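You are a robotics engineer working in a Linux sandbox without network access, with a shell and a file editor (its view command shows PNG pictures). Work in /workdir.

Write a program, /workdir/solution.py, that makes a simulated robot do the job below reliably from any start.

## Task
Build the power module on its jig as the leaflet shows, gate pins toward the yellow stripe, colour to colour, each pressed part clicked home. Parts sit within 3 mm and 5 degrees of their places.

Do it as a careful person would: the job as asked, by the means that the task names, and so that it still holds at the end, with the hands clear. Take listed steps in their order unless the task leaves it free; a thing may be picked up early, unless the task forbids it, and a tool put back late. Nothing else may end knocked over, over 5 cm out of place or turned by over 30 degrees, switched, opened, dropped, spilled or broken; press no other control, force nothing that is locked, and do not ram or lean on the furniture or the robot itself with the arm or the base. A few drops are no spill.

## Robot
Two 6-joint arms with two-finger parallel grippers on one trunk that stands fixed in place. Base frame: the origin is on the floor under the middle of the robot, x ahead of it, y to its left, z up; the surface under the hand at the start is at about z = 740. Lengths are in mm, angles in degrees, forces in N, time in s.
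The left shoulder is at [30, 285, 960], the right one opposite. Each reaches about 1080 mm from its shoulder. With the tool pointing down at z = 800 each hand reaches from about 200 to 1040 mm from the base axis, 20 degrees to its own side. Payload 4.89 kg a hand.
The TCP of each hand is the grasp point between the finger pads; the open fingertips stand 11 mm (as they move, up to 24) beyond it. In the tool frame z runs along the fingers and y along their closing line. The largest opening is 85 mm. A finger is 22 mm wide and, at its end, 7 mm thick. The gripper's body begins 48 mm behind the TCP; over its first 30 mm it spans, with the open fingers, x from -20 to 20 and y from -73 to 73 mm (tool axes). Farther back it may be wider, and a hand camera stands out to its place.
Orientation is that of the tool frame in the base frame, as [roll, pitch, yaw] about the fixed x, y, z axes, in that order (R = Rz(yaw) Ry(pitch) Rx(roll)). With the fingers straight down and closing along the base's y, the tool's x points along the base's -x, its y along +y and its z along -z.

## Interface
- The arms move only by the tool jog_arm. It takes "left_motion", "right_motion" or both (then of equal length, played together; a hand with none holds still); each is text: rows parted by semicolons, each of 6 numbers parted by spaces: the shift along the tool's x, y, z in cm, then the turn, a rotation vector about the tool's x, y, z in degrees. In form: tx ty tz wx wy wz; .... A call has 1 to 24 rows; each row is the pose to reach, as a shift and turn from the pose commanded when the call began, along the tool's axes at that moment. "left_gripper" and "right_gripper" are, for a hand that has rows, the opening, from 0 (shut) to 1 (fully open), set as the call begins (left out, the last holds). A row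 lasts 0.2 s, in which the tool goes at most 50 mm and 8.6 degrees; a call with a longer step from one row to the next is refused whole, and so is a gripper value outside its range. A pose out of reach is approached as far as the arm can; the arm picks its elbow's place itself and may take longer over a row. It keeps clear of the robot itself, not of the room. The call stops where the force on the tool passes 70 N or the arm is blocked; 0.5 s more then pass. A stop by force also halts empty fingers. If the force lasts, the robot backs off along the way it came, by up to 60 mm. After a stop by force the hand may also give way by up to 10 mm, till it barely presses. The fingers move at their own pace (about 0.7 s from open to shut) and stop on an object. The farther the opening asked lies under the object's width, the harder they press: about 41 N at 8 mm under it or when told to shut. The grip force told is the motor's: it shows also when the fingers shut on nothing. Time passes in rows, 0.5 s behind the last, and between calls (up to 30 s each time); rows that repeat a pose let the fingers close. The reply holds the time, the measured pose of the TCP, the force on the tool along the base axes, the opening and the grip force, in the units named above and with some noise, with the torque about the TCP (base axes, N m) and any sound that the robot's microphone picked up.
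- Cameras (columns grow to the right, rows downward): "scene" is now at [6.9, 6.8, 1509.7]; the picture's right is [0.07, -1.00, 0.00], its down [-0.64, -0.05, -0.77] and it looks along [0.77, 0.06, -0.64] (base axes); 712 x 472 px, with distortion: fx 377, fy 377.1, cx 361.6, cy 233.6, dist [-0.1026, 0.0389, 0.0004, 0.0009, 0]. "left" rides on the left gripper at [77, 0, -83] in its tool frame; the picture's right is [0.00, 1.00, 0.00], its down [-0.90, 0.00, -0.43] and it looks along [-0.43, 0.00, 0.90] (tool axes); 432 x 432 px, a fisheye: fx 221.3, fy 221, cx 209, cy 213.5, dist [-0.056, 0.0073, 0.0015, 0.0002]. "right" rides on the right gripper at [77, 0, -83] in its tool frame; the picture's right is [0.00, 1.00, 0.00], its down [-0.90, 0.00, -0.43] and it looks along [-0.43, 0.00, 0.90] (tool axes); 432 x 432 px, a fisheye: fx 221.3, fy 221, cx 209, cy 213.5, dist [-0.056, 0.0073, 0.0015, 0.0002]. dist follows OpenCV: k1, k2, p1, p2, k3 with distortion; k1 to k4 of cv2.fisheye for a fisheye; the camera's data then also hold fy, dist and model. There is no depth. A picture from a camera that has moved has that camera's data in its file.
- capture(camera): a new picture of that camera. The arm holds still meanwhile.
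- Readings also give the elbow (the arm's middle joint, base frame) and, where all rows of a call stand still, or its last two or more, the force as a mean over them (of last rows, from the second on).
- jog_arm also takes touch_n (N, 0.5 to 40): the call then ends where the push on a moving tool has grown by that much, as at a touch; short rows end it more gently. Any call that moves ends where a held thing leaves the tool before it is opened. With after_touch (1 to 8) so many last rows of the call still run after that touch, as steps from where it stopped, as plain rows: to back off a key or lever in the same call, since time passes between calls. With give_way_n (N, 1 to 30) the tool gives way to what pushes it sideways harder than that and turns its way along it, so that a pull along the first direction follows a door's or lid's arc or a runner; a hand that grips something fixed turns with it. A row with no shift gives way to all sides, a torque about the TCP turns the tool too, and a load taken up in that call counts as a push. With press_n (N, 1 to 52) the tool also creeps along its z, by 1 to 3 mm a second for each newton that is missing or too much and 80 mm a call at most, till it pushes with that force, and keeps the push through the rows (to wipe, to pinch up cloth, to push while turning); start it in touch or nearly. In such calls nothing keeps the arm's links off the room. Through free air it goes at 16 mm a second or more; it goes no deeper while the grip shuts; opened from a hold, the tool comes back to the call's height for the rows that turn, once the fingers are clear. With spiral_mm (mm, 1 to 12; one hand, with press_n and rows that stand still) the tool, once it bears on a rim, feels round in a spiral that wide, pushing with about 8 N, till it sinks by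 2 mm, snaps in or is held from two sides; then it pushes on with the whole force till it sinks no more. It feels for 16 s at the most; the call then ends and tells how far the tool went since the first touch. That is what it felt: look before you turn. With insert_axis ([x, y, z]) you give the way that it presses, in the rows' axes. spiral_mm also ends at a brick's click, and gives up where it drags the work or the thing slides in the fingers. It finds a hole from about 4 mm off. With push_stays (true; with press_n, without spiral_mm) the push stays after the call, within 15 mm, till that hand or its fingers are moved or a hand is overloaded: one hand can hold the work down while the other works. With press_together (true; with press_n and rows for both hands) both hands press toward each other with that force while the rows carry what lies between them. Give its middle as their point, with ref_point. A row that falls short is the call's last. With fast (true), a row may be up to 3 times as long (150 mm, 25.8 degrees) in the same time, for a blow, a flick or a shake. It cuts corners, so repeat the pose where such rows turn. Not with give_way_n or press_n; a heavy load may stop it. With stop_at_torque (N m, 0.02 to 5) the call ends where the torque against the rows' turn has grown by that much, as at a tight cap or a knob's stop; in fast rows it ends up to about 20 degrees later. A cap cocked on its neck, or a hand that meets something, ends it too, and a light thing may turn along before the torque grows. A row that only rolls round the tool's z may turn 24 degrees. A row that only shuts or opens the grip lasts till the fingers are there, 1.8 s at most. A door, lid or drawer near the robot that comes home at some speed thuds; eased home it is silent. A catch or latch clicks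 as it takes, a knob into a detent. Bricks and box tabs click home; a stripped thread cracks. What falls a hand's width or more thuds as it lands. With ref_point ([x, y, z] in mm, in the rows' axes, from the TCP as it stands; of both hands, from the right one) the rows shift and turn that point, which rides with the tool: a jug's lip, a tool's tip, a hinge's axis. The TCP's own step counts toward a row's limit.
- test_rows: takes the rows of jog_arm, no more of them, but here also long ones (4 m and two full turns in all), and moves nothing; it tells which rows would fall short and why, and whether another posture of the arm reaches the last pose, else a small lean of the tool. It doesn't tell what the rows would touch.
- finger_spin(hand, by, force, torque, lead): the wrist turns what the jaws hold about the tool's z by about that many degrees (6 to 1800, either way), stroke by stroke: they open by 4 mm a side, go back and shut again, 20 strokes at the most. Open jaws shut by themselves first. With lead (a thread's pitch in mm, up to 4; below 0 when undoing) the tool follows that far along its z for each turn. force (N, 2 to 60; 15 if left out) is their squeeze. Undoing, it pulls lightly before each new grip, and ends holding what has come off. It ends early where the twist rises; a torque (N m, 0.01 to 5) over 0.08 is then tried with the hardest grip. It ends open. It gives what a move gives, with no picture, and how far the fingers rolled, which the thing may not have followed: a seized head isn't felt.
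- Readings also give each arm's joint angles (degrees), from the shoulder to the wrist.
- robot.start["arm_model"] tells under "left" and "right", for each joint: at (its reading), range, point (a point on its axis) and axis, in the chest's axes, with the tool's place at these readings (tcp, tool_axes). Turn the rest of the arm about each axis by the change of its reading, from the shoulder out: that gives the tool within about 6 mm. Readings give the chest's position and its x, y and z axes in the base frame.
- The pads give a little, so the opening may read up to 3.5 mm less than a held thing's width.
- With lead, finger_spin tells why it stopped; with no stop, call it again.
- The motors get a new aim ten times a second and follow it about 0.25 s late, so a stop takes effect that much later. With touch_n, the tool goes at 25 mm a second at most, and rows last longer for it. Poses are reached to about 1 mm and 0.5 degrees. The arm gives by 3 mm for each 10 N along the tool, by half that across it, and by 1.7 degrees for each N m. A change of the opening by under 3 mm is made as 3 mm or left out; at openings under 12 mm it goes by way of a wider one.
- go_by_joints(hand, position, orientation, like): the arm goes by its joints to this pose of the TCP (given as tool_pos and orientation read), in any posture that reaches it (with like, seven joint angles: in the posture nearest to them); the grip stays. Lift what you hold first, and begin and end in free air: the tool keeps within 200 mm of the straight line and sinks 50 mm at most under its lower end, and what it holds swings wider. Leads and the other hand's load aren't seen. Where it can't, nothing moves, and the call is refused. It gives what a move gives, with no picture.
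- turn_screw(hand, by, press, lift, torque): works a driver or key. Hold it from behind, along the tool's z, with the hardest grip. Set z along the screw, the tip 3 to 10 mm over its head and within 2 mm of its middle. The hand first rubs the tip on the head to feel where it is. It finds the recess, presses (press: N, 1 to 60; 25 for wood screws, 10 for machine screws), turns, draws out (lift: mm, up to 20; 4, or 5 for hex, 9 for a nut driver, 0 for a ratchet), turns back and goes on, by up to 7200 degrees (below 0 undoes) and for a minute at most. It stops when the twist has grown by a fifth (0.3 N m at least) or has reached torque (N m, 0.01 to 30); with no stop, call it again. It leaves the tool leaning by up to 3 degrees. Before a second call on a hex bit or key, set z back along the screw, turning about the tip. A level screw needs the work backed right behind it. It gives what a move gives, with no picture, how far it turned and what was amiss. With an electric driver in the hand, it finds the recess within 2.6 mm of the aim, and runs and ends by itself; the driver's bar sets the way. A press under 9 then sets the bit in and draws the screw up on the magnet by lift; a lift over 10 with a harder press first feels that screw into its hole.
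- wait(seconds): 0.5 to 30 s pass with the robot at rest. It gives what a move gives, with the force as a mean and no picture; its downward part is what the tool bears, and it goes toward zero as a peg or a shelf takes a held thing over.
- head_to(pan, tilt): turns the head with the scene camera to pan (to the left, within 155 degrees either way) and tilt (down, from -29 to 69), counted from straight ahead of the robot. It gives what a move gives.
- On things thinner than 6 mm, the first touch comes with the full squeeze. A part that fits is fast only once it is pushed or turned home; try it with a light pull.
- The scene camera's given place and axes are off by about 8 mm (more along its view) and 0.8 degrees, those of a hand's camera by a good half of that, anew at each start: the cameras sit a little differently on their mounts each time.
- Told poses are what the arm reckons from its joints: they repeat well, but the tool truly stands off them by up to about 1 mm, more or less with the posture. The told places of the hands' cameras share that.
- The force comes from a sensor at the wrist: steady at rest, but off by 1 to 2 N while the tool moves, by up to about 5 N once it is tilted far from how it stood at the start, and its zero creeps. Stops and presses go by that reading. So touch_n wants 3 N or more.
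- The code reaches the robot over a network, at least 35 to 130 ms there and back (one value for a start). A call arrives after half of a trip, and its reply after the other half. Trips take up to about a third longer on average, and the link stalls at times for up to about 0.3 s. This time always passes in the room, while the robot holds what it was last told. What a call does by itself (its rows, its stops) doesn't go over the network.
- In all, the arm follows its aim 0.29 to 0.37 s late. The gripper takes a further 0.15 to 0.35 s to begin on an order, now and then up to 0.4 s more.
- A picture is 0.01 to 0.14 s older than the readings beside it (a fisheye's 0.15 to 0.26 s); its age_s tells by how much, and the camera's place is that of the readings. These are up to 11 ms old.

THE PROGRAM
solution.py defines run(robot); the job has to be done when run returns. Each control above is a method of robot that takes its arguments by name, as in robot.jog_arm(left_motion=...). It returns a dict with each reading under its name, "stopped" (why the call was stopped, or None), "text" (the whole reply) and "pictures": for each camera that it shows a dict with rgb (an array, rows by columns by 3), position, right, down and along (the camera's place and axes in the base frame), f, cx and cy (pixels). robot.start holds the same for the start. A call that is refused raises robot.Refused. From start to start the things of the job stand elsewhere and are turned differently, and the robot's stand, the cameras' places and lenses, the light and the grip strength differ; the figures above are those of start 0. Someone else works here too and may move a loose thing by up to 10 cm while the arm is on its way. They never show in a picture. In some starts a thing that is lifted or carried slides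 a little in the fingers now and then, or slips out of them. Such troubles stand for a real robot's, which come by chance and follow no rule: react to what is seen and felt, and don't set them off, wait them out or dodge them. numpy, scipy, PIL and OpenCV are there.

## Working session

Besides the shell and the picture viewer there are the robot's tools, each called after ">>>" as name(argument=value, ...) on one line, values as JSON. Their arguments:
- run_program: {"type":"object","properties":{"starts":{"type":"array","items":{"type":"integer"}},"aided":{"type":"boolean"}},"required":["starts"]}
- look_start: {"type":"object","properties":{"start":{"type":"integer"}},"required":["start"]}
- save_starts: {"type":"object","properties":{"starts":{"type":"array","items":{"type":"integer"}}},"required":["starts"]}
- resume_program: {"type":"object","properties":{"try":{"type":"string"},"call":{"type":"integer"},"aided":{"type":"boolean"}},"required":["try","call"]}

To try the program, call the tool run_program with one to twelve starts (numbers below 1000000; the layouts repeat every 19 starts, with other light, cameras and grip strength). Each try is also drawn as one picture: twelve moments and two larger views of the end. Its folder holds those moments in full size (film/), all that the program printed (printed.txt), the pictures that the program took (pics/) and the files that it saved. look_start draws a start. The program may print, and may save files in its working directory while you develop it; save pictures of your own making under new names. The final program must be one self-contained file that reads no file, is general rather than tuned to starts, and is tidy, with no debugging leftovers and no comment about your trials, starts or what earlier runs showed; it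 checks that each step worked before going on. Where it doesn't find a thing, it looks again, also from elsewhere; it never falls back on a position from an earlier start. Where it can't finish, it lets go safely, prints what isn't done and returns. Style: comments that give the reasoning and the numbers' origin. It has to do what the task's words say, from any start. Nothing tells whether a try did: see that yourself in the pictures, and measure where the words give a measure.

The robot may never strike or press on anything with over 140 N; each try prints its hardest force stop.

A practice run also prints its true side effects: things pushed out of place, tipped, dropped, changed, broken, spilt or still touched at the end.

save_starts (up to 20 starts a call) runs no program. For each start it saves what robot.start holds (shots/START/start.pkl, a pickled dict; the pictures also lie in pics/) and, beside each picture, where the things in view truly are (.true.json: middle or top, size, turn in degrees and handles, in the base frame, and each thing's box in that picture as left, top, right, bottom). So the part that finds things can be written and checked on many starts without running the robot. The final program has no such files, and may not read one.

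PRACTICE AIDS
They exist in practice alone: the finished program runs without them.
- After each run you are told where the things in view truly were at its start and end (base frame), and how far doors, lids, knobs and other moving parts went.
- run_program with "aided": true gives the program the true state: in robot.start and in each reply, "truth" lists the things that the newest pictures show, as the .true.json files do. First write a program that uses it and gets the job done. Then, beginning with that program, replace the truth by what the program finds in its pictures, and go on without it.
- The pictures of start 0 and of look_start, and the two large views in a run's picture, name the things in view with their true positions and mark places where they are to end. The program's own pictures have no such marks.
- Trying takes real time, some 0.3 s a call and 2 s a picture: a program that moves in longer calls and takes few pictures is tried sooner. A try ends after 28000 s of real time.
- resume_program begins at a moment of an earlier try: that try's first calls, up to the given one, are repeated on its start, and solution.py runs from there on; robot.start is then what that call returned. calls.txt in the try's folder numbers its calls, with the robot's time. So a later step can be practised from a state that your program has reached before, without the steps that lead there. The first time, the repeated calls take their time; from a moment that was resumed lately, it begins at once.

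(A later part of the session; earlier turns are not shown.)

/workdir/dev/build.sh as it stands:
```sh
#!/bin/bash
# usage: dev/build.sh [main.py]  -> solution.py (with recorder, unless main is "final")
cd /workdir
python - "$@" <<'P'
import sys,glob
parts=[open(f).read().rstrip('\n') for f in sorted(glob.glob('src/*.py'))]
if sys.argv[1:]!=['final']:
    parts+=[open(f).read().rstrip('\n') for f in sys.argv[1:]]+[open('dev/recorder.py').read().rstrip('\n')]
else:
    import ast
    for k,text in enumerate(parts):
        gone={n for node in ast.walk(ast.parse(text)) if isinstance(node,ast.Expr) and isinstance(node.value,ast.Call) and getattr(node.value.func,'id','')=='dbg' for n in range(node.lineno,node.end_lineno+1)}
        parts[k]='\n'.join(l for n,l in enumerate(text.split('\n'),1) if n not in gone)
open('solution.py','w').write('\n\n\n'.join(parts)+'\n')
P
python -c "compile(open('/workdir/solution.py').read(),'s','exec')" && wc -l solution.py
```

```bash
cd /workdir; dev/build.sh final; awk 'length>120' solution.py; grep -n dbg solution.py; sed -n 1,420p solution.py
```

```text
2124 solution.py
"""Build the power module on its jig.

The hand cameras sweep the bench and are calibrated on the jig.  Every part is found by matching a small solid
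model to the pictures, and is looked at again just before it is taken.  A part that lies on its side, or that no
hand can insert as it is, is first set down upright on a free spot of the bench.  Over its seat the module is
measured anew; the part is put in by feel, and pressed with the shut fingertips till it clicks and stands at its
height.  A part that has been moved or has slipped is searched for, and taken up from wherever it lies.

Lengths are in mm, angles in degrees, forces in N.  A pose is a 4 x 4 matrix.
"""
import contextlib
import functools
import itertools
import math

import cv2
import numpy as np
from scipy.optimize import least_squares
from scipy.spatial.transform import Rotation

BENCH_Z = 740.0                 # height of the bench top, from the robot's data
X, Y, Z = np.eye(3)


class Setback(Exception):
    """A step did not go as planned; the caller looks again and plans anew."""


class DeadEnd(Exception):
    """The job cannot be finished."""


def in_lots(rows, size):
    return [rows[first:first + size] for first in range(0, len(rows), size)]


# ---------------------------------------------------------------------------------------------- poses

def unit(v):
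    return v / np.maximum(np.linalg.norm(v, axis=-1, keepdims=True), 1e-12)


def pose(rotation=np.eye(3), position=(0, 0, 0)):
    result = np.eye(4)
    result[:3, :3], result[:3, 3] = rotation, position
    return result


def shift(x, y, z):
    return pose(position=(x, y, z))


def turn(axis, degrees=1.0):
    """The pose that turns about `axis` by its length times `degrees`."""
    return pose(cv2.Rodrigues(np.radians(degrees) * np.asarray(axis, float))[0])


def inverse(T):
    return pose(T[:3, :3].T, -T[:3, :3].T @ T[:3, 3])


def apply(T, points):
    return points @ T[:3, :3].T + T[:3, 3]


def rotation_vector(T):
    return Rotation.from_matrix(T[:3, :3]).as_rotvec(degrees=True)


def angle_between(A, B):
    return math.degrees(math.acos(np.clip((np.sum(A[:3, :3] * B[:3, :3]) - 1) / 2, -1, 1)))


def distance(A, B):
    return float(np.linalg.norm(A[:3, 3] - B[:3, 3]))


def nudged(T, change, pivot):
    """T shifted by change[:3] and turned by the rotation vector change[3:] about the point `pivot`."""
    return shift(*(pivot + change[:3])) @ turn(change[3:]) @ shift(*-pivot) @ T


def raised(T, height):
    return shift(0, 0, height) @ T


def lean_of(T):
    """Angle between the vertical and the z line of a pose."""
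    return math.degrees(math.acos(min(1.0, abs(T[2, 2]))))


def heading_of(T):
    """The direction on the bench of a pose's x, or of its z if the x stands upright."""
    line = T[:3, 0] if abs(T[2, 0]) < 0.7 else T[:3, 2]
    return math.degrees(math.atan2(line[1], line[0]))


# ---------------------------------------------------------------------------------------------- parts

# Colours as multiples of the bench's grey in the same picture, which cancels the light and the colour cast.
COLOURS = {name: np.array(rgb, np.float32) for name, rgb in {
    'bench': (1.0, 1.0, 1.0), 'black': (.55, .54, .55), 'hole': (.25, .25, .24), 'well': (.62, .60, .50),
    'cream': (1.95, 1.92, 1.62), 'silver': (1.85, 1.85, 1.85), 'jig': (.76, 1.07, 1.42),
    'yellow': (2.05, 1.70, .45), 'brass': (1.70, 1.30, .40), 'copper': (1.85, 1.02, .52),
    'orange': (2.10, 1.10, .45), 'green': (.58, 1.35, .68), 'red': (1.55, .45, .45), 'blue': (.48, .80, 1.65),
    'pink': (2.05, 1.27, 1.40), 'nickel': (1.98, 1.87, 1.69), 'finger': (.27, .26, .24),
}.items()}


class Solid:
    """A convex prism along z.  A `mark` is only seen (a hole, a label); anything else is also in the way."""

    def __init__(self, outline, z0, z1, colour, mark=False):
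        outline = np.array(outline, float)
        count = len(outline)
        self.colour, self.mark = colour, mark
        self.corners = np.array([(*xy, z) for z in (z0, z1) for xy in outline])
        sides = unit(np.cross(np.roll(self.corners[:count], -1, 0) - self.corners[:count], Z))
        self.normals = np.vstack([sides, Z, -Z])
        self.offsets = np.r_[np.sum(sides * self.corners[:count], 1), z1, -z0]
        self.low, self.high = self.corners.min(0), self.corners.max(0)
        self.edges = []             # (one end, other end, normals of the two faces, seen only as an outline)
        for i in range(count):
            j = (i + 1) % count
            self.edges.append((self.corners[count + i], self.corners[count + j], sides[i], Z, False))
            if z1 - z0 > 0.5:
                self.edges.append((self.corners[i], self.corners[j], sides[i], -Z, False))
                self.edges.append((self.corners[j], self.corners[count + j], sides[i], sides[j], count > 4))


def box(x, y, width, depth, z0, z1, colour, mark=False):
    return Solid([(x + i * width / 2, y + j * depth / 2) for i, j in ((-1, -1), (1, -1), (1, 1), (-1, 1))],
                 z0, z1, colour, mark)


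def rod(x, y, diameter, z0, z1, colour, mark=False):
    angles = np.radians(np.arange(0, 360, 22.5))
    return Solid(np.c_[x + diameter / 2 * np.cos(angles), y + diameter / 2 * np.sin(angles)], z0, z1, colour, mark)


def patch(x, y, width, depth, z, colour):
    return box(x, y, width, depth, z - 0.05, z + 0.05, colour, mark=True)


def spot(x, y, diameter, z, colour):
    return rod(x, y, diameter, z - 0.05, z + 0.05, colour, mark=True)


class Shape:
    """A set of solids, with points along their edges for fitting it to pictures."""

    def __init__(self, solids, spacing=2.5):
        self.solids = solids
        self.blocks = [solid for solid in solids if not solid.mark]     # what a finger has to keep clear of
        self.corners = np.vstack([s.corners for s in solids])
        self.low, self.high = self.corners.min(0).round(1), self.corners.max(0).round(1)
        self.middle = (self.low + self.high) / 2
        self.radius = float(np.linalg.norm(self.high - self.middle))
        rows = []
        for solid in solids:
            for a, b, normal_1, normal_2, outline in solid.edges:
                count = max(1, round(np.linalg.norm(b - a) / spacing))
                rows += [(a + (b - a) * (i + 1) / (count + 1), unit(b - a), normal_1, normal_2, outline)
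                         for i in range(count)]
        self.points, self.tangents, self.normals_1, self.normals_2, self.outline = map(np.array, zip(*rows))


class Grip:
    """Two opposite faces of a box: `axis` (0, 1 or 2) is the closing line, `low` and `high` are its corners.

    `offsets` are the places along the faces that the pads may take, `spin` turns the box about the part's z.
    A grip that is only `for_carrying` holds the part well enough to move it, but not to press it home.
    `spares` are the gaps that the open pads may leave on either side, the better one first.
    """

    def __init__(self, axis, low, high, offsets=range(-14, 15, 2), spin=0, for_carrying=False, spares=(4.5, 2.5)):
        low, high, R = np.array(low, float), np.array(high, float), turn(Z, spin)[:3, :3]
        self.line, self.middle, self.width = R[:, axis], R @ (low + high) / 2, high[axis] - low[axis]
        self.offsets, self.spin, self.for_carrying, self.spares = offsets, spin, for_carrying, spares
        spans = [np.arange(a + 0.5, b) - (a + b) / 2 if i != axis else [0] for i, (a, b) in enumerate(zip(low, high))]
        self.face = np.array(list(itertools.product(*spans))) @ R.T         # a point for each square millimetre


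def face_grip(length, width, height):
    """The flat faces of a plate that leans on something.  The fingers come wide open, and squeeze it upright."""
    return Grip(2, (-length / 2, -width / 2, 0), (length / 2, width / 2, height), (0,), for_carrying=True, spares=(22,))


# The ways a part can rest, as the turn from upright.
UPRIGHT, ON_FRONT, ON_END, UPSIDE_DOWN = np.eye(4), turn(X, 90), turn(Y, 90), turn(X, 180)
ANY_REST = (ON_FRONT, UPRIGHT, ON_END, UPSIDE_DOWN)
TIPPED = [turn(X, 55), turn(X, -55)]        # the flattest that a plate can be set down by its faces


class Kind(Shape):
    """A kind of part, modelled as it stands in the module: origin under its middle, x along the module."""

    def __init__(self, name, solids, colour, count=1, grips=(), rests=(UPRIGHT,), turns=(0,), risers=(0,),
                 spacing=2.5, shades=(), telltale=None, blocks=None):
        super().__init__(solids, spacing)
        self.blocks = blocks or self.blocks
        self.name, self.count, self.grips = name, count, grips
        self.large = self.radius > 50
        self.plate = self.large and len(rests) == 1     # too wide to turn over as it falls
        self.colour = colour        # the colour by which it is spotted
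        self.telltale = telltale    # a second colour that has to show, where the first could be a shadow
        self.rests = rests          # how it may be found lying
        self.turns = turns          # turns about its z that leave it the same
        self.shades = shades        # faint marks that tell its top from its bottom
        self.risers = risers        # heights above the bench at which it may be found: the stands are 12 mm high

    def resting(self, rest, x, y, yaw, height=0.0):
        """The pose of the part at rest with its middle over (x, y)."""
        middle, lowest = apply(rest, self.middle), apply(rest, self.corners)[:, 2].min()
        return shift(x, y, BENCH_Z + height) @ turn(Z, yaw) @ shift(-middle[0], -middle[1], -lowest) @ rest

    def settled(self, T):
        """The pose that the part comes to when it is let go on the bench: a tipped plate lies down flat."""
        return self.resting(UPRIGHT, *(apply(T, self.middle) - 13 * T[:3, 2])[:2], heading_of(T)) if self.plate else T


def cap_shades(width, depth, seam):
    """A cap is hollow below, which is 70 % darker, and has a seam near its top, which is 6 % darker.

    Each mark is (normal, dark points, light points, least contrast).
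    """
    hollow = np.outer(np.linspace(-5, 5, 9), X)
    shades = [(-Z, hollow, hollow + (depth / 2 - 1.5) * Y, 0.25)]
    for normal, along, half, span in ((Y, X, depth / 2, width / 2), (X, Y, width / 2, depth / 2)):
        for side in (-1, 1):
            line = side * half * normal + np.outer(np.linspace(2 - span, span - 2, 15), along) + seam * Z
            shades.append((side * normal, line, np.vstack([line - 1.4 * Z, line + 1.4 * Z]), 0.03))
    return shades


# All sizes below are measured in calibrated close-ups of the parts.
PITCH = 42.2                                                    # between the three bays
BAYS = (-PITCH, 0.0, PITCH)
POSTS = [(x, y) for x in (-88.0, 88.0) for y in (16.0, -16.0)]  # the jig's four pins
BAY_Y, HEADER_Y, TERMINAL_X, LUG_Y, LID_Y = 4.7, -22.9, 68.6, 10.2, 6.2
BED_Z, FRAME_Z, FLOOR_Z, FRAME_TOP, LID_TOP = 18.0, 21.0, 23.0, 39.0, 45.0     # heights over the bench
COVER_COLOURS = ('orange', 'green', 'yellow')                   # the lid's patches from left to right
HALF_TURN, ANY_TURN = (0, 180), (0, 90, 180, 270)

JIG = Kind('jig', [box(0, 0, 242, 110.2, 0, 10, 'jig'), box(0, 0, 193.6, 41.7, 10, BED_Z, 'silver'),
                   patch(0, -47.9, 190, 12.4, 10.2, 'yellow')]
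           + [rod(x, y, 5, BED_Z, 40, 'well') for x, y in POSTS], 'jig', spacing=8)
BASEPLATE = Kind('baseplate', [box(0, 0, 194, 52, 0, 5, 'nickel')] + [spot(x, y, 6, 5, 'hole') for x, y in POSTS],
                 'nickel', grips=[Grip(1, (-97, -26, 0), (97, 26, 5), (0, -10, 10, -20, 20)), face_grip(40, 52, 5)],
                 turns=HALF_TURN, risers=(12, 0), spacing=6)
FRAME = Kind('frame', [box(0, 0, 150, 59, 0, 18, 'cream'), box(0, 0, 201, 59, 0, 10, 'cream')]
             + [patch(x, BAY_Y, 39, 43, 18, 'well') for x in BAYS]
             + [patch(x, HEADER_Y, 18.8, 7.8, 18, 'well') for x in BAYS]
             + [patch(x, BAY_Y, 8.8, 18.8, 18, 'well') for x in (-TERMINAL_X, TERMINAL_X)]
             + [patch(-TERMINAL_X, -11.8, 9, 8, 18, 'red'), patch(TERMINAL_X, -11.8, 9, 8, 18, 'blue')]
             + [spot(x, y, 10.6, 10, 'hole') for x, y in POSTS],
             'cream', grips=[Grip(1, (-75, -29.5, 0), (75, 29.5, 18), (0, -20, 20)), face_grip(40, 59, 18)], spacing=6,
             blocks=[box(0, 27.85, 150, 3.3, 0, 18, 'cream'), box(0, -23.15, 150, 12.7, 0, 18, 'cream')]
             + [box(side * x, 0, width, 59, 0, height, 'cream') for side in (-1, 1)
                for x, width, height in ((PITCH / 2, 3.2, 18), (68.35, 13.3, 18), (87.75, 25.5, 10))])
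BUSHING = Kind('bushing', [rod(0, 0, 9.8, 0, 8, 'brass'), rod(0, 0, 13.8, 8, 18, 'brass')]
               + [spot(0, 0, 6, z, 'hole') for z in (0, 18)],
               'brass', count=4, grips=[Grip(0, (-6.9, -2, 8), (6.9, 2, 18), spin=spin) for spin in (0, 45, 90, 135)]
               + [Grip(2, (-4, -4, 0), (4, 4, 18), for_carrying=True)],
               rests=(ON_FRONT, UPRIGHT, UPSIDE_DOWN), turns=ANY_TURN, spacing=1.5)
SUBSTRATE = Kind('substrate', [box(0, 0, 38, 42, 0, 1.5, 'silver'), patch(0, 0, 34.6, 38.6, 1.6, 'copper'),
                               box(0, LUG_Y, 14, 2.5, 1.5, 37, 'copper')]
                 + [patch(x, y, w, d, 1.8, 'black') for x in (-8.5, 8.5) for y, w, d in ((-11, 10, 10), (0, 8, 5))],
                 'copper', count=3, spacing=3,
                 grips=[Grip(axis, (-7, LUG_Y - 1.25, 12), (7, LUG_Y + 1.25, 37), for_carrying=axis == 0)
                        for axis in (1, 0)])
TERMINALS = [Kind(colour + ' terminal', [box(0, 0, 8, 18, 0, 24, colour), box(0, 0, 2, 14, 24, 38, 'copper')],
                  colour, grips=[Grip(axis, (-4, -9, 0), (4, 9, 24)) for axis in (0, 1)],
                  rests=(UPRIGHT, ON_END, ON_FRONT), turns=HALF_TURN, spacing=2)
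             for colour in ('red', 'blue')]
HEADER = Kind('header', [box(0, 0, 18, 7, 0, 19, 'black')]
              + [box(x, 0, 1.6, 1.6, 19, 26, 'brass') for x in (-5.0, -1.67, 1.67, 5.0)],
              'black', count=3, grips=[Grip(axis, (-9, -3.5, 0), (9, 3.5, 19)) for axis in (0, 1)]
              + [Grip(2, (-6, -3.5, 0), (6, 3.5, 26), for_carrying=True)],
              rests=(ON_FRONT, UPRIGHT, ON_END), turns=HALF_TURN, spacing=2, telltale='brass')
LID = Kind('lid', [box(0, 0, 125.4, 47, 0, 6, 'black')]
           + [patch(x, 8.7, 16.8, 5.4, 6, 'hole') for x in BAYS]
           + [patch(x, -3.9, 22.4, 7.5, 6, colour) for x, colour in zip(BAYS, COVER_COLOURS)],
           'black', risers=(12, 0), spacing=4,
           grips=[Grip(1, (-62, -23.5, 0), (62, 23.5, 6), (-PITCH / 2, PITCH / 2)), face_grip(80, 47, 6),
                  Grip(1, (-62, -23.5, 0), (62, 23.5, 6), (0, -40, 40, -55, 55), for_carrying=True)])
COVERS = [Kind(colour + ' cover', [box(0, 0, 22, 11, 0, 19, colour)], colour,
               grips=[Grip(axis, (-11, -5.5, 0), (11, 5.5, 19), for_carrying=axis == 2) for axis in (0, 1, 2)],
               rests=ANY_REST, turns=HALF_TURN, spacing=2, shades=cap_shades(22, 11, 16.3))
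          for colour in COVER_COLOURS]
BAR = Kind('shorting bar', [box(0, 0, 109, 11, 0, 12, 'pink')], 'pink',
           grips=[Grip(axis, (-54, -5.5, 0), (54, 5.5, 12), (0, -PITCH / 2, PITCH / 2), for_carrying=axis == 2)
                  for axis in (1, 2)],
           rests=ANY_REST, turns=HALF_TURN, spacing=4, shades=cap_shades(109, 11, 8.25))
KINDS = [FRAME, BASEPLATE, LID, BAR, SUBSTRATE, *COVERS, *TERMINALS, BUSHING, HEADER]     # the plainest to see first


class Body:
    """A shape somewhere in the room."""

    def __init__(self, shape, T):
        self.shape, self.T = shape, T
        self.rivals = []            # other poses that its picture allows
        self.surveyed = False       # whether it was measured from several sides
        self.askew = False          # whether it lies on anything but the bare bench

    @property
    def middle(self):
        return apply(self.T, self.shape.middle)

    @property
    def base(self):
        """The height of its lowest point over the bench."""
        return apply(self.T, self.shape.corners)[:, 2].min() - BENCH_Z

    @property
    def top(self):
        return apply(self.T, self.shape.corners)[:, 2].max() - BENCH_Z


def fingertip(opening):
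    """How far the fingertips stand beyond the TCP: each swings on a 57 mm link, from 11 (open) to 24.2."""
    return 24.2 - 57.15 + math.sqrt(57.15 ** 2 - (opening / 2 - 6) ** 2)


@functools.lru_cache(maxsize=None)
def hand_shapes(opening):
    """What a hand's camera sees of its own hand: the two pads, and generous boxes that hide the rest."""
    tip, half = fingertip(opening), opening / 2
    pads, rest = [], [box(0, 0, 50, 180, -90, -44, None)]
    for side in (-1, 1):
        pads.append(box(0, side * (half + 3.2), 22, 6.4, tip - 38, tip - 3.7, 'finger'))
        rest.append(box(0, side * (half + 10.5), 24, 8, tip - 38, tip - 10, None))
        rest.append(box(0, side * (half + 17), 42, 42, -60, tip - 32, None))
    return Shape(pads), Shape(rest, spacing=100)


# ---------------------------------------------------------------------------------------------- seeing

PIXEL_GRID = np.stack(np.meshgrid(np.linspace(0.04, 0.96, 30), np.linspace(0.04, 0.96, 30)), -1).reshape(-1, 2)
SHADED_BENCH = 0.8              # beside a part, the bench shows between 0.6 and 1 of its brightness
MISFIT = 4.0                    # a colour that is two tolerances off counts as simply different


def told_pose(picture):
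    u, _, vt = np.linalg.svd(np.array([picture['right'], picture['down'], picture['along']], float).T)
    return pose(u @ vt, picture['position'])


def trace(origin, rays, bodies):
    """Cast rays into the models: the distance to the first hit and the colour there (nan: not known)."""
    depth = np.full(len(rays), np.inf)
    colour = np.full((len(rays), 3), SHADED_BENCH, np.float32)
    for body in bodies:
        start, local = apply(inverse(body.T), origin), rays @ body.T[:3, :3]
        for solid in body.shape.solids:
            to_middle = (solid.low + solid.high) / 2 - start
            size = np.sum((solid.high - solid.low) ** 2) / 4
            near = np.flatnonzero((local @ to_middle) ** 2 >= to_middle @ to_middle - size)
            if not len(near):
                continue
            slope = local[near] @ solid.normals.T
            with np.errstate(divide='ignore', invalid='ignore'):
                reach = (solid.offsets - solid.normals @ start) / slope
            entering = np.where(slope < 0, reach, -np.inf)
            enter, leave = entering.max(1), np.where(slope >= 0, reach, np.inf).min(1)
            hit = (enter < leave) & (enter > 0) & (enter < depth[near])
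            depth[near[hit]] = enter[hit]
            if solid.colour is None:
                colour[near[hit]] = np.nan
            else:           # the light comes from above: an upright face is half as bright, or less if it shines
                up = np.clip(solid.normals @ body.T[2, :3], 0, 1)[entering[hit].argmax(1), None]
                shade = 0.38 + 0.66 * up ** 3 if solid.colour == 'brass' else 0.5 + 0.5 * up
                colour[near[hit]] = COLOURS[solid.colour] * shade
    return depth, colour


class View:
    """One picture with the pose of its camera, and the hand in front of it."""

    def __init__(self, picture, T, tool=None, opening=0.0):
        self.T, self.tool, self.opening = T, tool, opening
        self.image = picture['rgb'].astype(np.float32)
        self.size = np.array(self.image.shape[1::-1])
        self.focal = np.array([picture['f'], picture['fy']])
        self.centre = np.array([picture['cx'], picture['cy']])
        self.lens, self.fisheye = np.array(picture['dist'], float), picture['model'] == 'fisheye'

    @property
    def eye(self):
        return self.T[:3, 3]

    @property
    def grain(self):
        """The millimetres that a pixel covers on the bench right below, at a focal length of some 230 pixels."""
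        return (self.eye[2] - BENCH_Z) / 230

    @property
    def hand(self):
        return [] if self.tool is None else [Body(s, self.tool) for s in hand_shapes(round(self.opening * 5) / 5)]

    def project(self, points, T=None):
        T = self.T if T is None else T
        q, k = (points - T[:3, 3]) @ T[:3, :3], self.lens
        if self.fisheye:
            radius = np.maximum(np.hypot(q[..., 0], q[..., 1]), 1e-9)
            angle = np.arctan2(radius, q[..., 2])
            scale = angle * np.polyval([k[3], k[2], k[1], k[0], 1], angle ** 2) / radius
            return q[..., :2] * scale[..., None] * self.focal + self.centre
        a, b = q[..., 0] / q[..., 2], q[..., 1] / q[..., 2]
        r2 = a * a + b * b
        scale = np.polyval([k[4], k[1], k[0], 1], r2)
        return np.stack([a * scale + 2 * k[2] * a * b + k[3] * (r2 + 2 * a * a),
                         b * scale + 2 * k[3] * a * b + k[2] * (r2 + 2 * b * b)], -1) * self.focal + self.centre

    def rays(self, pixels):
        matrix = np.array([[self.focal[0], 0, self.centre[0]], [0, self.focal[1], self.centre[1]], [0, 0, 1]])
        undistort = cv2.fisheye.undistortPoints if self.fisheye else cv2.undistortPoints
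        flat = undistort(np.ascontiguousarray(pixels, float).reshape(-1, 1, 2), matrix, self.lens).reshape(-1, 2)
        return unit(np.c_[flat, np.ones(len(flat))]) @ self.T[:3, :3].T
```

```bash
cd /workdir; sed -n 420,860p solution.py
```

```text
        return unit(np.c_[flat, np.ones(len(flat))]) @ self.T[:3, :3].T

    def shows(self, pixels, margin=3):
        """Whether pixels lie in the picture; a fisheye is black beyond 220 pixels from its middle."""
        inside = np.all((pixels > margin) & (pixels < self.size - 1 - margin), -1)
        return inside & (np.linalg.norm(pixels - self.centre, axis=-1) < 220 - margin) if self.fisheye else inside

    def sample(self, pixels):
        pixels = pixels.astype(np.float32)
        return cv2.remap(self.image, pixels[..., 0], pixels[..., 1], cv2.INTER_CUBIC)

    def balance(self, bodies, area):
        """Scale the colours so that the bench, as seen inside `area` beside the known things, is (1, 1, 1)."""
        pixels = PIXEL_GRID * self.size
        pixels = pixels[self.shows(pixels)]
        rays = self.rays(pixels)
        points = self.eye + rays * ((BENCH_Z - self.eye[2]) / np.minimum(rays[:, 2:], -1e-6))
        bare = np.isinf(trace(self.eye, rays, self.hand + bodies)[0])
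        inside = bare & np.all((points[:, :2] > area[0]) & (points[:, :2] < area[1]), 1)
        colours = self.sample(pixels[None, inside if inside.sum() > 10 else bare])[0]
        self.image /= np.maximum(np.median(colours, 0), 1)
        return self


# Fine fit: the picture is compared with the ray-traced model on short lines across the model's edges.

STEP = 0.5                      # pixels between the samples of such a line
LINE = np.arange(-6, 6.1, STEP)
BLUR = cv2.getGaussianKernel(9, 0.9 / STEP).T       # the cameras blur by about 0.9 pixels


def slopes(profiles):
    smooth = cv2.filter2D(profiles, -1, BLUR, borderType=cv2.BORDER_REPLICATE)
    return np.gradient(smooth, axis=1)


def peak(scores):
    """Index of each row's maximum, refined by a parabola and counted from the row's middle."""
    rows, best = np.arange(len(scores)), np.clip(scores.argmax(1), 1, scores.shape[1] - 2)
    left, middle, right = scores[rows, best - 1], scores[rows, best], scores[rows, best + 1]
    fraction = np.clip((left - right) / np.minimum(2 * (left - 2 * middle + right), -1e-9), -1, 1)
    return best, best + fraction - scores.shape[1] // 2


class Edges:
    """Where a picture shows the edges of a body, searched within `reach` pixels of where they should be."""

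    def __init__(self, view, body, others, reach):
        shape, R = body.shape, body.T[:3, :3]
        self.view = view
        to_eye = unit(apply(inverse(body.T), view.eye) - shape.points)
        front_1, front_2 = np.sum(shape.normals_1 * to_eye, 1) > 0, np.sum(shape.normals_2 * to_eye, 1) > 0
        points = apply(body.T, shape.points)
        pixels = view.project(points)
        chosen = np.flatnonzero(np.where(shape.outline, front_1 != front_2, front_1 | front_2)
                                & view.shows(pixels, reach + 4))
        bodies = [body] + [b for b in view.hand if b.shape is not shape] + [b for b in others if b is not body]
        if len(chosen):
            sight = points[chosen] - view.eye
            chosen = chosen[trace(view.eye, unit(sight), bodies)[0] > np.linalg.norm(sight, axis=1) - 0.5]
        self.points, self.pixels, self.across = shape.points[chosen], pixels[chosen], np.zeros((len(chosen), 2))
        self.weights, self.expected = np.zeros(len(chosen)), 0
        if len(chosen):
            along = unit(view.project(points[chosen] + 0.1 * shape.tangents[chosen] @ R.T) - self.pixels)
            self.across = along[:, ::-1] * (-1, 1)
            self.search(along, bodies, reach)

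    def search(self, along, bodies, reach):
        view, count = self.view, len(self.pixels)
        lines = self.pixels[:, None] + (LINE[:, None] + np.array([-STEP, STEP])[:, None, None, None] / 4) \
            * self.across[:, None]
        model = trace(view.eye, view.rays(lines), bodies)[1].reshape(2, count, len(LINE), 3).mean(0)
        known = ~np.isnan(model[:, 6:-6]).any((1, 2))
        model = slopes(cv2.filter2D(np.nan_to_num(model, nan=0.3), -1, BLUR, borderType=cv2.BORDER_REPLICATE))
        window = np.exp(-LINE ** 2 / 8)[:, None]            # heeds the two pixels on either side of the edge
        template = model * window
        strength = np.sqrt(np.sum(template * model, (1, 2)))
        extra = int(reach / STEP) + 1
        wide = np.arange(-len(LINE) // 2 + 1 - extra, len(LINE) // 2 + 1 + extra) * STEP
        lines = self.pixels[:, None] + wide[:, None] * self.across[:, None]
        seen = slopes(sum(view.sample(lines + side * along[:, None]) for side in (-0.8, 0, 0.8)) / 3)

        def correlate(profiles):
            windows = np.lib.stride_tricks.sliding_window_view(profiles, len(LINE), axis=1)
            return windows, np.einsum('nkcl,nlc->nk', windows, template)

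        windows, scores = correlate(seen)
        best, offset = peak(scores)
        # The window pulls the peak toward a neighbouring edge; the model matched with itself tells by how much.
        own = peak(correlate(np.pad(model, ((0, 0), (3, 3), (0, 0))))[1])[1]
        rows = np.arange(count)
        energy = np.sqrt(np.sum(windows[rows, best] ** 2 * window.T, (1, 2)))
        likeness = scores[rows, best] / np.maximum(energy * strength, 1e-9)
        useful = known & (strength > 0.06) & (np.abs(own) < 1)
        found = useful & (likeness > 0.6) & (energy > 0.25 * strength) & (np.abs(offset) < extra - 0.5)
        self.pixels = self.pixels + ((offset - own) * STEP)[:, None] * self.across
        self.weights = found * np.clip(np.minimum(energy, strength) / 0.25, 0, 1) * likeness ** 2
        self.expected = int(useful.sum())

    def errors(self, T, camera=None):
        return np.sum((self.view.project(apply(T, self.points), camera) - self.pixels) * self.across, 1)

    def residuals(self, T, camera=None):
        return (self.errors(T, camera) * self.weights)[self.weights > 0]


def solve(residuals, count, reach):
    """Robust least squares from zero; errors beyond a sixth of the search's reach count less and less."""
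    return least_squares(residuals, np.zeros(count), loss='cauchy', f_scale=reach / 6, max_nfev=25, xtol=1e-3).x


# How far a fit may stray, as (x, y, z, about x, about y, about z); zero holds that freedom fast.
FLAT = (5, 5, 0, 0, 0, 10)
HELD_FAST = (0, 0, 0, 0, 0, 0)
LEVEL = (2, 2, 2, 0, 0, 2)
FREE = (5, 5, 5, 10, 10, 10)


def fit(body, views, others, spread, axes=np.eye(3), reaches=(4, 2.5, 1.5), riders=()):
    """The pose that lays the edges of a body, and of the `riders` fixed to it, on those in the views.

    Also returns the share of the edges that agree.
    """
    spread, group = np.array(spread, float), [body, *riders]
    free, change = spread > 0, np.zeros(6)
    others = [b for b in others if b not in group]

    def motion(step):
        total = change.copy()
        total[free] += step
        return nudged(np.eye(4), np.r_[axes @ total[:3], axes @ total[3:]], body.middle)

    for reach in reaches:
        moved = [Body(b.shape, motion(0) @ b.T) for b in group]
        edge_sets = [(Edges(view, now, moved + others, reach), b.T) for view in views for b, now in zip(group, moved)]

        def residuals(step):
            M = motion(step)        # straying by the whole spread weighs like one edge point 0.3 pixels off
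            return np.concatenate([edges.residuals(M @ T) for edges, T in edge_sets]
                                  + [0.3 * (change[free] + step) / spread[free]])

        if free.any():
            change[free] += solve(residuals, free.sum(), reach)
    M = motion(0)
    found = sum(np.sum((edges.weights > 0) & (np.abs(edges.errors(M @ T)) < 1)) for edges, T in edge_sets)
    return M @ body.T, found / max(8, sum(edges.expected for edges, _ in edge_sets))


def shading(body, view):
    """Evidence from the faint marks that face the camera: from -1 for each that is absent to 1 for each that shows."""
    evidence = 0.0
    for normal, dark, light, contrast in body.shape.shades:
        dark, light = apply(body.T, np.array(dark, float)), apply(body.T, np.array(light, float))
        facing = (body.T[:3, :3] @ normal) @ unit(view.eye - dark.mean(0))
        if facing > 0.4:
            dark, light = (view.sample(view.project(points)[None]).mean() for points in (dark, light))
            evidence += facing * np.clip((1 - dark / light) / contrast - 1, -1, 1)
    return evidence


# Coarse search: the picture is laid flat on the bench and matched with the parts' coloured silhouettes.

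# Least and most brightness of the dull colours, as multiples of the bench's.  Black parts shine up to 0.7.
SHADES = {'bench': (0.80, 1.25), 'black': (0.1, 0.68), 'well': (0.15, 0.8), 'hole': (0.05, 0.55),
          'cream': (1.25, 2.6), 'silver': (1.33, 2.6), 'nickel': (1.2, 2.6), 'pink': (0.75, 2.1)}


def misfit(image, name):
    """How unlike a colour each pixel is.  Shade and a blur with grey are forgiven, a wrong hue is not."""
    colour, light = COLOURS[name], image.mean(-1)
    darkest, brightest = SHADES.get(name, (0.25 * colour.mean(), 1.35 * colour.mean()))
    tint, tints = colour / colour.mean() - 1, image - light[..., None]
    depth = np.clip(tints @ tint / (tint @ tint + 1e-3), 0.5 * light, 1.4 * light)
    tolerance = 0.03 + 0.05 * light + 0.08 * depth * np.linalg.norm(tint)
    if name == 'black':             # a black face in the shade takes on the colour of what lies before it
        tolerance += 0.35 * np.maximum(0.4 - light, 0)
    return np.minimum(np.sum((tints - depth[..., None] * tint) ** 2, -1) / tolerance ** 2
                      + ((light - np.clip(light, darkest, brightest)) / (0.02 + 0.06 * light)) ** 2, MISFIT)


class Flat:
    """Part of a view, projected on the bench.  Columns run along the base's x, rows along its y."""

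    def __init__(self, view, middle, reach, step, hiding=()):
        self.view, self.low, self.step = view, np.array(middle[:2], float) - reach, step
        x, y = np.meshgrid(*(low + np.arange(0, 2 * reach, step) for low in self.low))
        self.points = np.stack([x, y, np.full_like(x, BENCH_Z)], -1).astype(float)
        pixels = view.project(self.points)
        self.valid = view.shows(pixels).astype(np.uint8)
        rays = unit(self.points[1::3, 1::3] - view.eye)
        hidden = np.isfinite(trace(view.eye, rays.reshape(-1, 3), view.hand)[0]).reshape(rays.shape[:2])
        self.valid[cv2.dilate(cv2.resize(hidden.astype(np.uint8), x.shape[::-1]), np.ones((5, 5))) > 0] = 0
        for body in hiding:
            self.hide(body)
        self.image = self.evened(view.sample(pixels))
        self.misfit = functools.lru_cache(maxsize=None)(lambda name: misfit(self.image, name))
        self.unexpected = self.misfit('bench')

    def evened(self, image):
        """The image without the soft shadows and the sheen, which spread over 20 mm and more."""
        light = image.mean(-1)
        grey = (self.valid > 0) & (np.ptp(image, axis=-1) < 0.15 * light) & (light > 0.7) & (light < 1.35)
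        small = cv2.resize(np.dstack([image, np.ones_like(light)]) * grey[..., None], None, fx=0.25, fy=0.25,
                           interpolation=cv2.INTER_AREA)
        small = cv2.GaussianBlur(small, (0, 0), 20 / self.step / 4) + 0.005
        return image / cv2.resize(small[..., :3] / small[..., 3:], light.shape[::-1])

    def cells(self, points):
        """Where points in the room fall in this image, as (column, row)."""
        eye = self.view.eye
        scale = (eye[2] - BENCH_Z) / np.maximum(eye[2] - points[..., 2:], 1)
        return (eye[:2] + (points[..., :2] - eye[:2]) * scale - self.low) / self.step

    def paint(self, image, body, value_of, corner=(0, 0)):
        """Fill the outline of each of the body's solids, the highest last."""
        placed = [(apply(body.T, solid.corners), solid) for solid in body.shape.solids]
        for corners, solid in sorted(placed, key=lambda item: item[0][:, 2].max() + item[1].mark):
            if not solid.mark or body.T[2, 2] > 0.5:
                cells = self.cells(corners) - corner
                middle = cells.mean(0)          # the fill takes in its border: draw it in by 0.4 cells
                cells -= 0.4 * unit(cells - middle)
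                cv2.fillConvexPoly(image, cv2.convexHull(np.round(cells * 16).astype(np.int32)), value_of(solid),
                                   shift=4)

    def silhouette(self, body, grown=0.0):
        mask = np.zeros_like(self.valid)
        self.paint(mask, body, lambda solid: 1)
        return cv2.dilate(mask, np.ones((2 * round(grown / self.step) + 1,) * 2)) > 0

    def hide(self, body):
        self.valid[self.silhouette(body, 1.5)] = 0

    def expect(self, bodies):
        """Take these bodies into the background, so that a part on top of them shows by what it changes."""
        names, labels = list(COLOURS), np.zeros_like(self.valid)
        for body in bodies:
            self.paint(labels, body, lambda solid: names.index(solid.colour or 'bench'))
        areas = {names[i]: cv2.dilate(np.uint8(labels == i), np.ones((3, 3))) for i in np.unique(labels)}
        self.unexpected = np.min([np.where(area, self.misfit(name), MISFIT) for name, area in areas.items()], 0)
        return self

    def shows(self, place):
        column, row = np.round((place - self.low) / self.step).astype(int)
        return self.valid[row, column] > 0

    def gain(self, name):
        """From -1 where the background shows to +1 where this colour does; 0 where neither or nothing is seen."""
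        return ((self.unexpected - self.misfit(name)) * self.valid / MISFIT).astype(np.float32)

    def in_sight(self, body):
        """The share of a body's outline that this view shows."""
        whole = cv2.contourArea(cv2.convexHull(self.cells(apply(body.T, body.shape.corners)).astype(np.float32)))
        return np.count_nonzero(self.silhouette(body) * self.valid) / whole

    def likeness(self, body, only=None):
        """How far the body's outline is filled with its colours, or `only` one (1), rather than bare bench (-1)."""
        names = sorted({solid.colour for solid in body.shape.solids})
        labels = np.zeros_like(self.valid)
        self.paint(labels, body, lambda solid: (names.index(solid.colour) + 1) * (only in (None, solid.colour)))
        return sum(self.gain(name)[labels == i + 1].sum() for i, name in enumerate(names)) \
            / max(1, np.count_nonzero(labels * self.valid))

    def seeds(self, kind):
        """Middles of the patches that have the kind's colour and could be as large as it."""
        sizes, footprint = np.sort(kind.high - kind.low), np.prod((kind.high - kind.low)[:2])
        mask = (self.gain(kind.colour) > 0.3).astype(np.uint8)
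        mask = cv2.morphologyEx(mask, cv2.MORPH_CLOSE, np.ones((3, 3)))
        seeds = []
        for width in (7, 1):        # first without the thin shadows that may join a dark part to its neighbours
            cores = cv2.morphologyEx(mask, cv2.MORPH_OPEN, np.ones((math.ceil(width / self.step) | 1,) * 2))
            _, _, stats, middles = cv2.connectedComponentsWithStats(cores)
            seeds += [place for area, place in zip(stats[1:, 4] * self.step ** 2, self.low + middles[1:] * self.step)
                      if 0.2 * footprint < area < 6 * sizes[1] * sizes[2]
                      and all(math.dist(place, seed) > 4 for seed in seeds)]
        return seeds

    def match(self, kind, seed, heights=None, slack=None):
        """The best resting poses of a kind near a seed: a list of (explained mm2, share explained, pose)."""
        names = sorted({solid.colour for solid in kind.solids})
        half = int((1.45 * kind.radius + 6) / self.step) + 2
        slack = int((0.35 * kind.radius + 3 if slack is None else slack) / self.step) + 1
        middle = np.round((seed - self.low) / self.step).astype(int)
        maps = [cv2.getRectSubPix(np.pad(self.gain(name), 1), (2 * (half + slack) + 1,) * 2, tuple(middle + 1.0))
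                for name in names]
        ring_map = -np.maximum(maps[names.index(kind.colour)], 0)       # its colour must not go on around it
        eye, results = self.view.eye, []
        for rest, height in itertools.product(kind.rests, heights or kind.risers):
            shrink = 1 - (apply(kind.resting(rest, 0, 0, 0, height), kind.middle)[2] - BENCH_Z) / (eye[2] - BENCH_Z)
            place = eye[:2] + (self.low + middle * self.step - eye[:2]) * shrink

            def tried(yaw):
                T = kind.resting(rest, *place, yaw, height)
                labels = np.zeros((2 * half + 1,) * 2, np.uint8)
                self.paint(labels, Body(kind, T), lambda solid: names.index(solid.colour) + 1, middle - half)
                ring = (cv2.dilate(labels, np.ones((5, 5))) > 0) & (labels == 0)
                score = sum(cv2.matchTemplate(gain, mask.astype(np.float32), cv2.TM_CCORR) for gain, mask in
                            [(ring_map, ring)] + [(gain, labels == i + 1) for i, gain in enumerate(maps)])
                _, best, _, cell = cv2.minMaxLoc(score)
                T = shift(*(np.array(cell) - slack) * self.step * shrink, 0) @ T
                return best * self.step ** 2, best / max(1, np.count_nonzero(labels)), T, yaw

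            span = 360 if abs(rest[2, 2]) < 0.5 else (kind.turns + (360,))[1]
            coarse = 15 if kind.radius < 40 else 7.5
            best = max(map(tried, np.arange(0, span, coarse)), key=lambda r: r[0])
            yaws = [best[3] + d for d in (0, -coarse / 3, coarse / 3)]
            for turned in range(0, span, 90):       # the sides of a part may differ little
                results.append(max((tried(yaw + turned) for yaw in yaws), key=lambda r: r[0])[:3])
        return sorted(results, key=lambda r: -r[0])


# Search in all six freedoms, for a part that has fallen on something.

@functools.lru_cache(maxsize=None)
def surface(kind, count=50):
    """Points on a part as it shows from its six sides: their places, their normals times their areas, their colours."""
    random, size, rows = np.random.default_rng(0), kind.high - kind.low, []
    for normal in np.vstack([np.eye(3), -np.eye(3)]):
        eye, area = kind.middle + 5000 * normal, size.prod() / abs(size @ normal) / count
        rays = unit(random.uniform(kind.low, kind.high, (count, 3)) - eye)
        depths = np.array([trace(eye, rays, [Body(Shape([solid], 1e4), np.eye(4))])[0] for solid in kind.solids])
        for ray, depth, solid in zip(rays, depths.min(0), np.take(kind.solids, depths.argmin(0))):
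            if np.isfinite(depth):
                weight = area * (4 if solid.colour == kind.telltale else 1)
                rows.append((eye + depth * ray - kind.middle, normal * weight, list(COLOURS).index(solid.colour)))
    return tuple(map(np.array, zip(*rows)))


def tumbled_pose(kind, flats, middle, reach, random):
    """The pose in which a part explains most of what is unexpected in the views: a swarm of guesses closes in on it."""
    points, normals, colours = surface(kind)
    used, colours = np.unique(colours, return_inverse=True)
    names = [list(COLOURS)[index] for index in used]
    gains = [np.array([flat.gain(name) for name in names]) for flat in flats]

    def shown(flat, gain, places, colour):
        cells = np.clip(np.round(flat.cells(places)).astype(int), 0, len(flat.valid) - 1)
        return gain[colour, cells[..., 1], cells[..., 0]]

    def scores(places, turns):
        placed = places[:, None] + points @ turns.transpose(0, 2, 1)
        score = np.minimum(placed[..., 2].min(1) - BENCH_Z + 2, 0) * 20 * kind.radius       # not through the bench
        for flat, gain in zip(flats, gains):
            facing = np.einsum('nij,ni->nj', turns, unit(flat.view.eye - places)) @ normals.T
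            score += np.sum(np.maximum(facing, 0) * shown(flat, gain, placed, colours), 1)
        return score

    # It begins at points that have the part's colour in every view, half of the guesses lying as the part can rest.
    places = random.uniform((*(middle[:2] - reach), BENCH_Z), (*(middle[:2] + reach), BENCH_Z + 75), (300000, 3))
    colour = names.index(kind.telltale or kind.colour)
    places = places[np.argsort(-sum(shown(flat, gain, places, colour) for flat, gain in zip(flats, gains)))[:3000]]
    rests = np.array([(turn(Z, random.uniform(0, 360)) @ kind.rests[i % len(kind.rests)])[:3, :3] for i in range(1500)])
    tumbled = rests if kind.large else Rotation.random(1500, random).as_matrix()
    turns = random.permutation(np.concatenate([rests, tumbled]))
    for scale in 0.78 ** np.arange(14):
        places = places + random.normal(0, 0.3 * scale * kind.radius, places.shape) * (1, 1, 0.3 if kind.large else 1)
        places[:, :2] = np.clip(places[:, :2], middle[:2] - reach - 30, middle[:2] + reach + 30)
        turns = Rotation.from_rotvec(random.normal(0, 0.3 * scale, places.shape)).as_matrix() @ turns
        score = np.concatenate(list(map(scores, in_lots(places, 300), in_lots(turns, 300))))
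        best = np.repeat(np.argsort(-score)[:200], 15)
        places, turns = places[best], turns[best]
    return pose(turns[0], places[0]) @ shift(*-kind.middle)


# ---------------------------------------------------------------------------------------------- clearance

FAR = 30.0                      # gaps wider than this are not told apart


class Blocks:
    """Boxes with rounded edges, as arrays; a ball is a box of no size."""

    def __init__(self, rows):
        self.middles, self.axes, self.halves, self.radii = (np.array(column, float) for column in zip(*rows))

    def outside(self, points):
        """For each point and block, the way from the block to the point, in the block's axes."""
        local = np.einsum('fij,...fi->...fj', self.axes, points[..., None, :] - self.middles)
        return local - np.clip(local, -self.halves, self.halves)

    def placed(self, poses):
        """The middles, axes, half sizes and radii of the blocks when they are moved to each of these poses."""
        middles = np.einsum('nij,mj->nmi', poses[:, :3, :3], self.middles) + poses[:, None, :3, 3]
        return middles, poses[:, None, :3, :3] @ self.axes, self.halves, self.radii


def block_rows(bodies, radius=0.0):
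    return [(apply(body.T, (solid.low + solid.high) / 2), body.T[:3, :3], (solid.high - solid.low) / 2, radius)
            for body in bodies for solid in body.shape.blocks]


def gaps(middles, axes, halves, radii, fixed):
    """The least gap to the `fixed` blocks for each of several placings of a set of moving blocks.

    Near pairs are tested along the separating axes of two boxes, which never overstates a gap.
    """
    outside = fixed.outside(middles)
    n, m, f = np.nonzero(np.linalg.norm(outside, axis=-1) < (np.linalg.norm(halves, axis=1) + radii + FAR)[:, None])
    own, other = axes[n, m], fixed.axes[f]
    crossed = np.cross(own.transpose(0, 2, 1)[:, :, None], other.transpose(0, 2, 1)[:, None]).reshape(-1, 9, 3)
    lines = unit(np.concatenate([own.transpose(0, 2, 1), other.transpose(0, 2, 1), crossed,
                                 np.einsum('pij,pj->pi', other, outside[n, m, f])[:, None]], 1))
    gap = (np.abs(lines @ (middles[n, m] - fixed.middles[f])[..., None]) - np.abs(lines @ own) @ halves[m, :, None]
           - np.abs(lines @ other) @ fixed.halves[f, :, None])[..., 0].max(1, initial=0) - radii[m] - fixed.radii[f]
    result = np.full(len(middles), FAR)
    np.minimum.at(result, n, gap)
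    return result


def hand_rows(narrow, wide):
    """The room, in tool axes, that a hand takes while its opening changes between two values.

    The two pads come first.  The sizes are from the robot's data and from measuring the fingers: 6 mm behind its
    tip, each is nearly twice as thick.
    """
    tip, rows = fingertip(narrow), []
    for breadth, thickness, back, front, spare in ((11, 7.3, tip - 38, tip, 0), (11, 12.5, tip - 38, tip - 6, 0),
                                                   (17, 30, -48, tip - 38, 2)):
        for side in (-1, 1):
            inner, outer = narrow / 2, wide / 2 + thickness
            rows.append(((0, side * (inner + outer) / 2, (back + front) / 2), np.eye(3),
                         (breadth, (outer - inner) / 2, (front - back) / 2), spare))
    rows.append(((0, 0, -70), np.eye(3), (18, 60 + 0.14 * wide, 20), 3))            # links
    rows.append(((0, 0, -150), np.eye(3), (0, 0, 40), 47))                          # body and force sensor
    rows.append(((62, 0, -95), np.eye(3), (20, 0, 0), 22))                          # camera on its bracket
    return rows


# ---------------------------------------------------------------------------------------------- arms

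# The arm's build, read off the joint axes in robot.start['arm_model'].
SHOULDER = np.array([60.0, 420.0, 960.0])       # of the left arm; the right one is its mirror image
UPPER_ARM, FOREARM, SIDE_STEP, WRIST_STEP, HAND_LENGTH = 425.0, 392.0, 134.0, 100.0, 242.0
LONGEST = 813.5                 # the span of upper arm and forearm with the elbow bent by 10 degrees
WRIST_RADIUS = 72.0             # the housings of the wrist joints, with 5 mm to spare
WIDEST = 85.0
ROW_LENGTH, ROW_TURN, ROW_COUNT = 44.0, 7.6, 24     # a little under the limits of jog_arm
POINTING_DOWN = turn(Y, 180)
TOUCH = 3.5                     # the force sensor is off by up to 2 N while the tool moves
TRAVEL_HEIGHT = 46.0            # the tallest loose part is 38 mm high, and may not be where it was last seen
```

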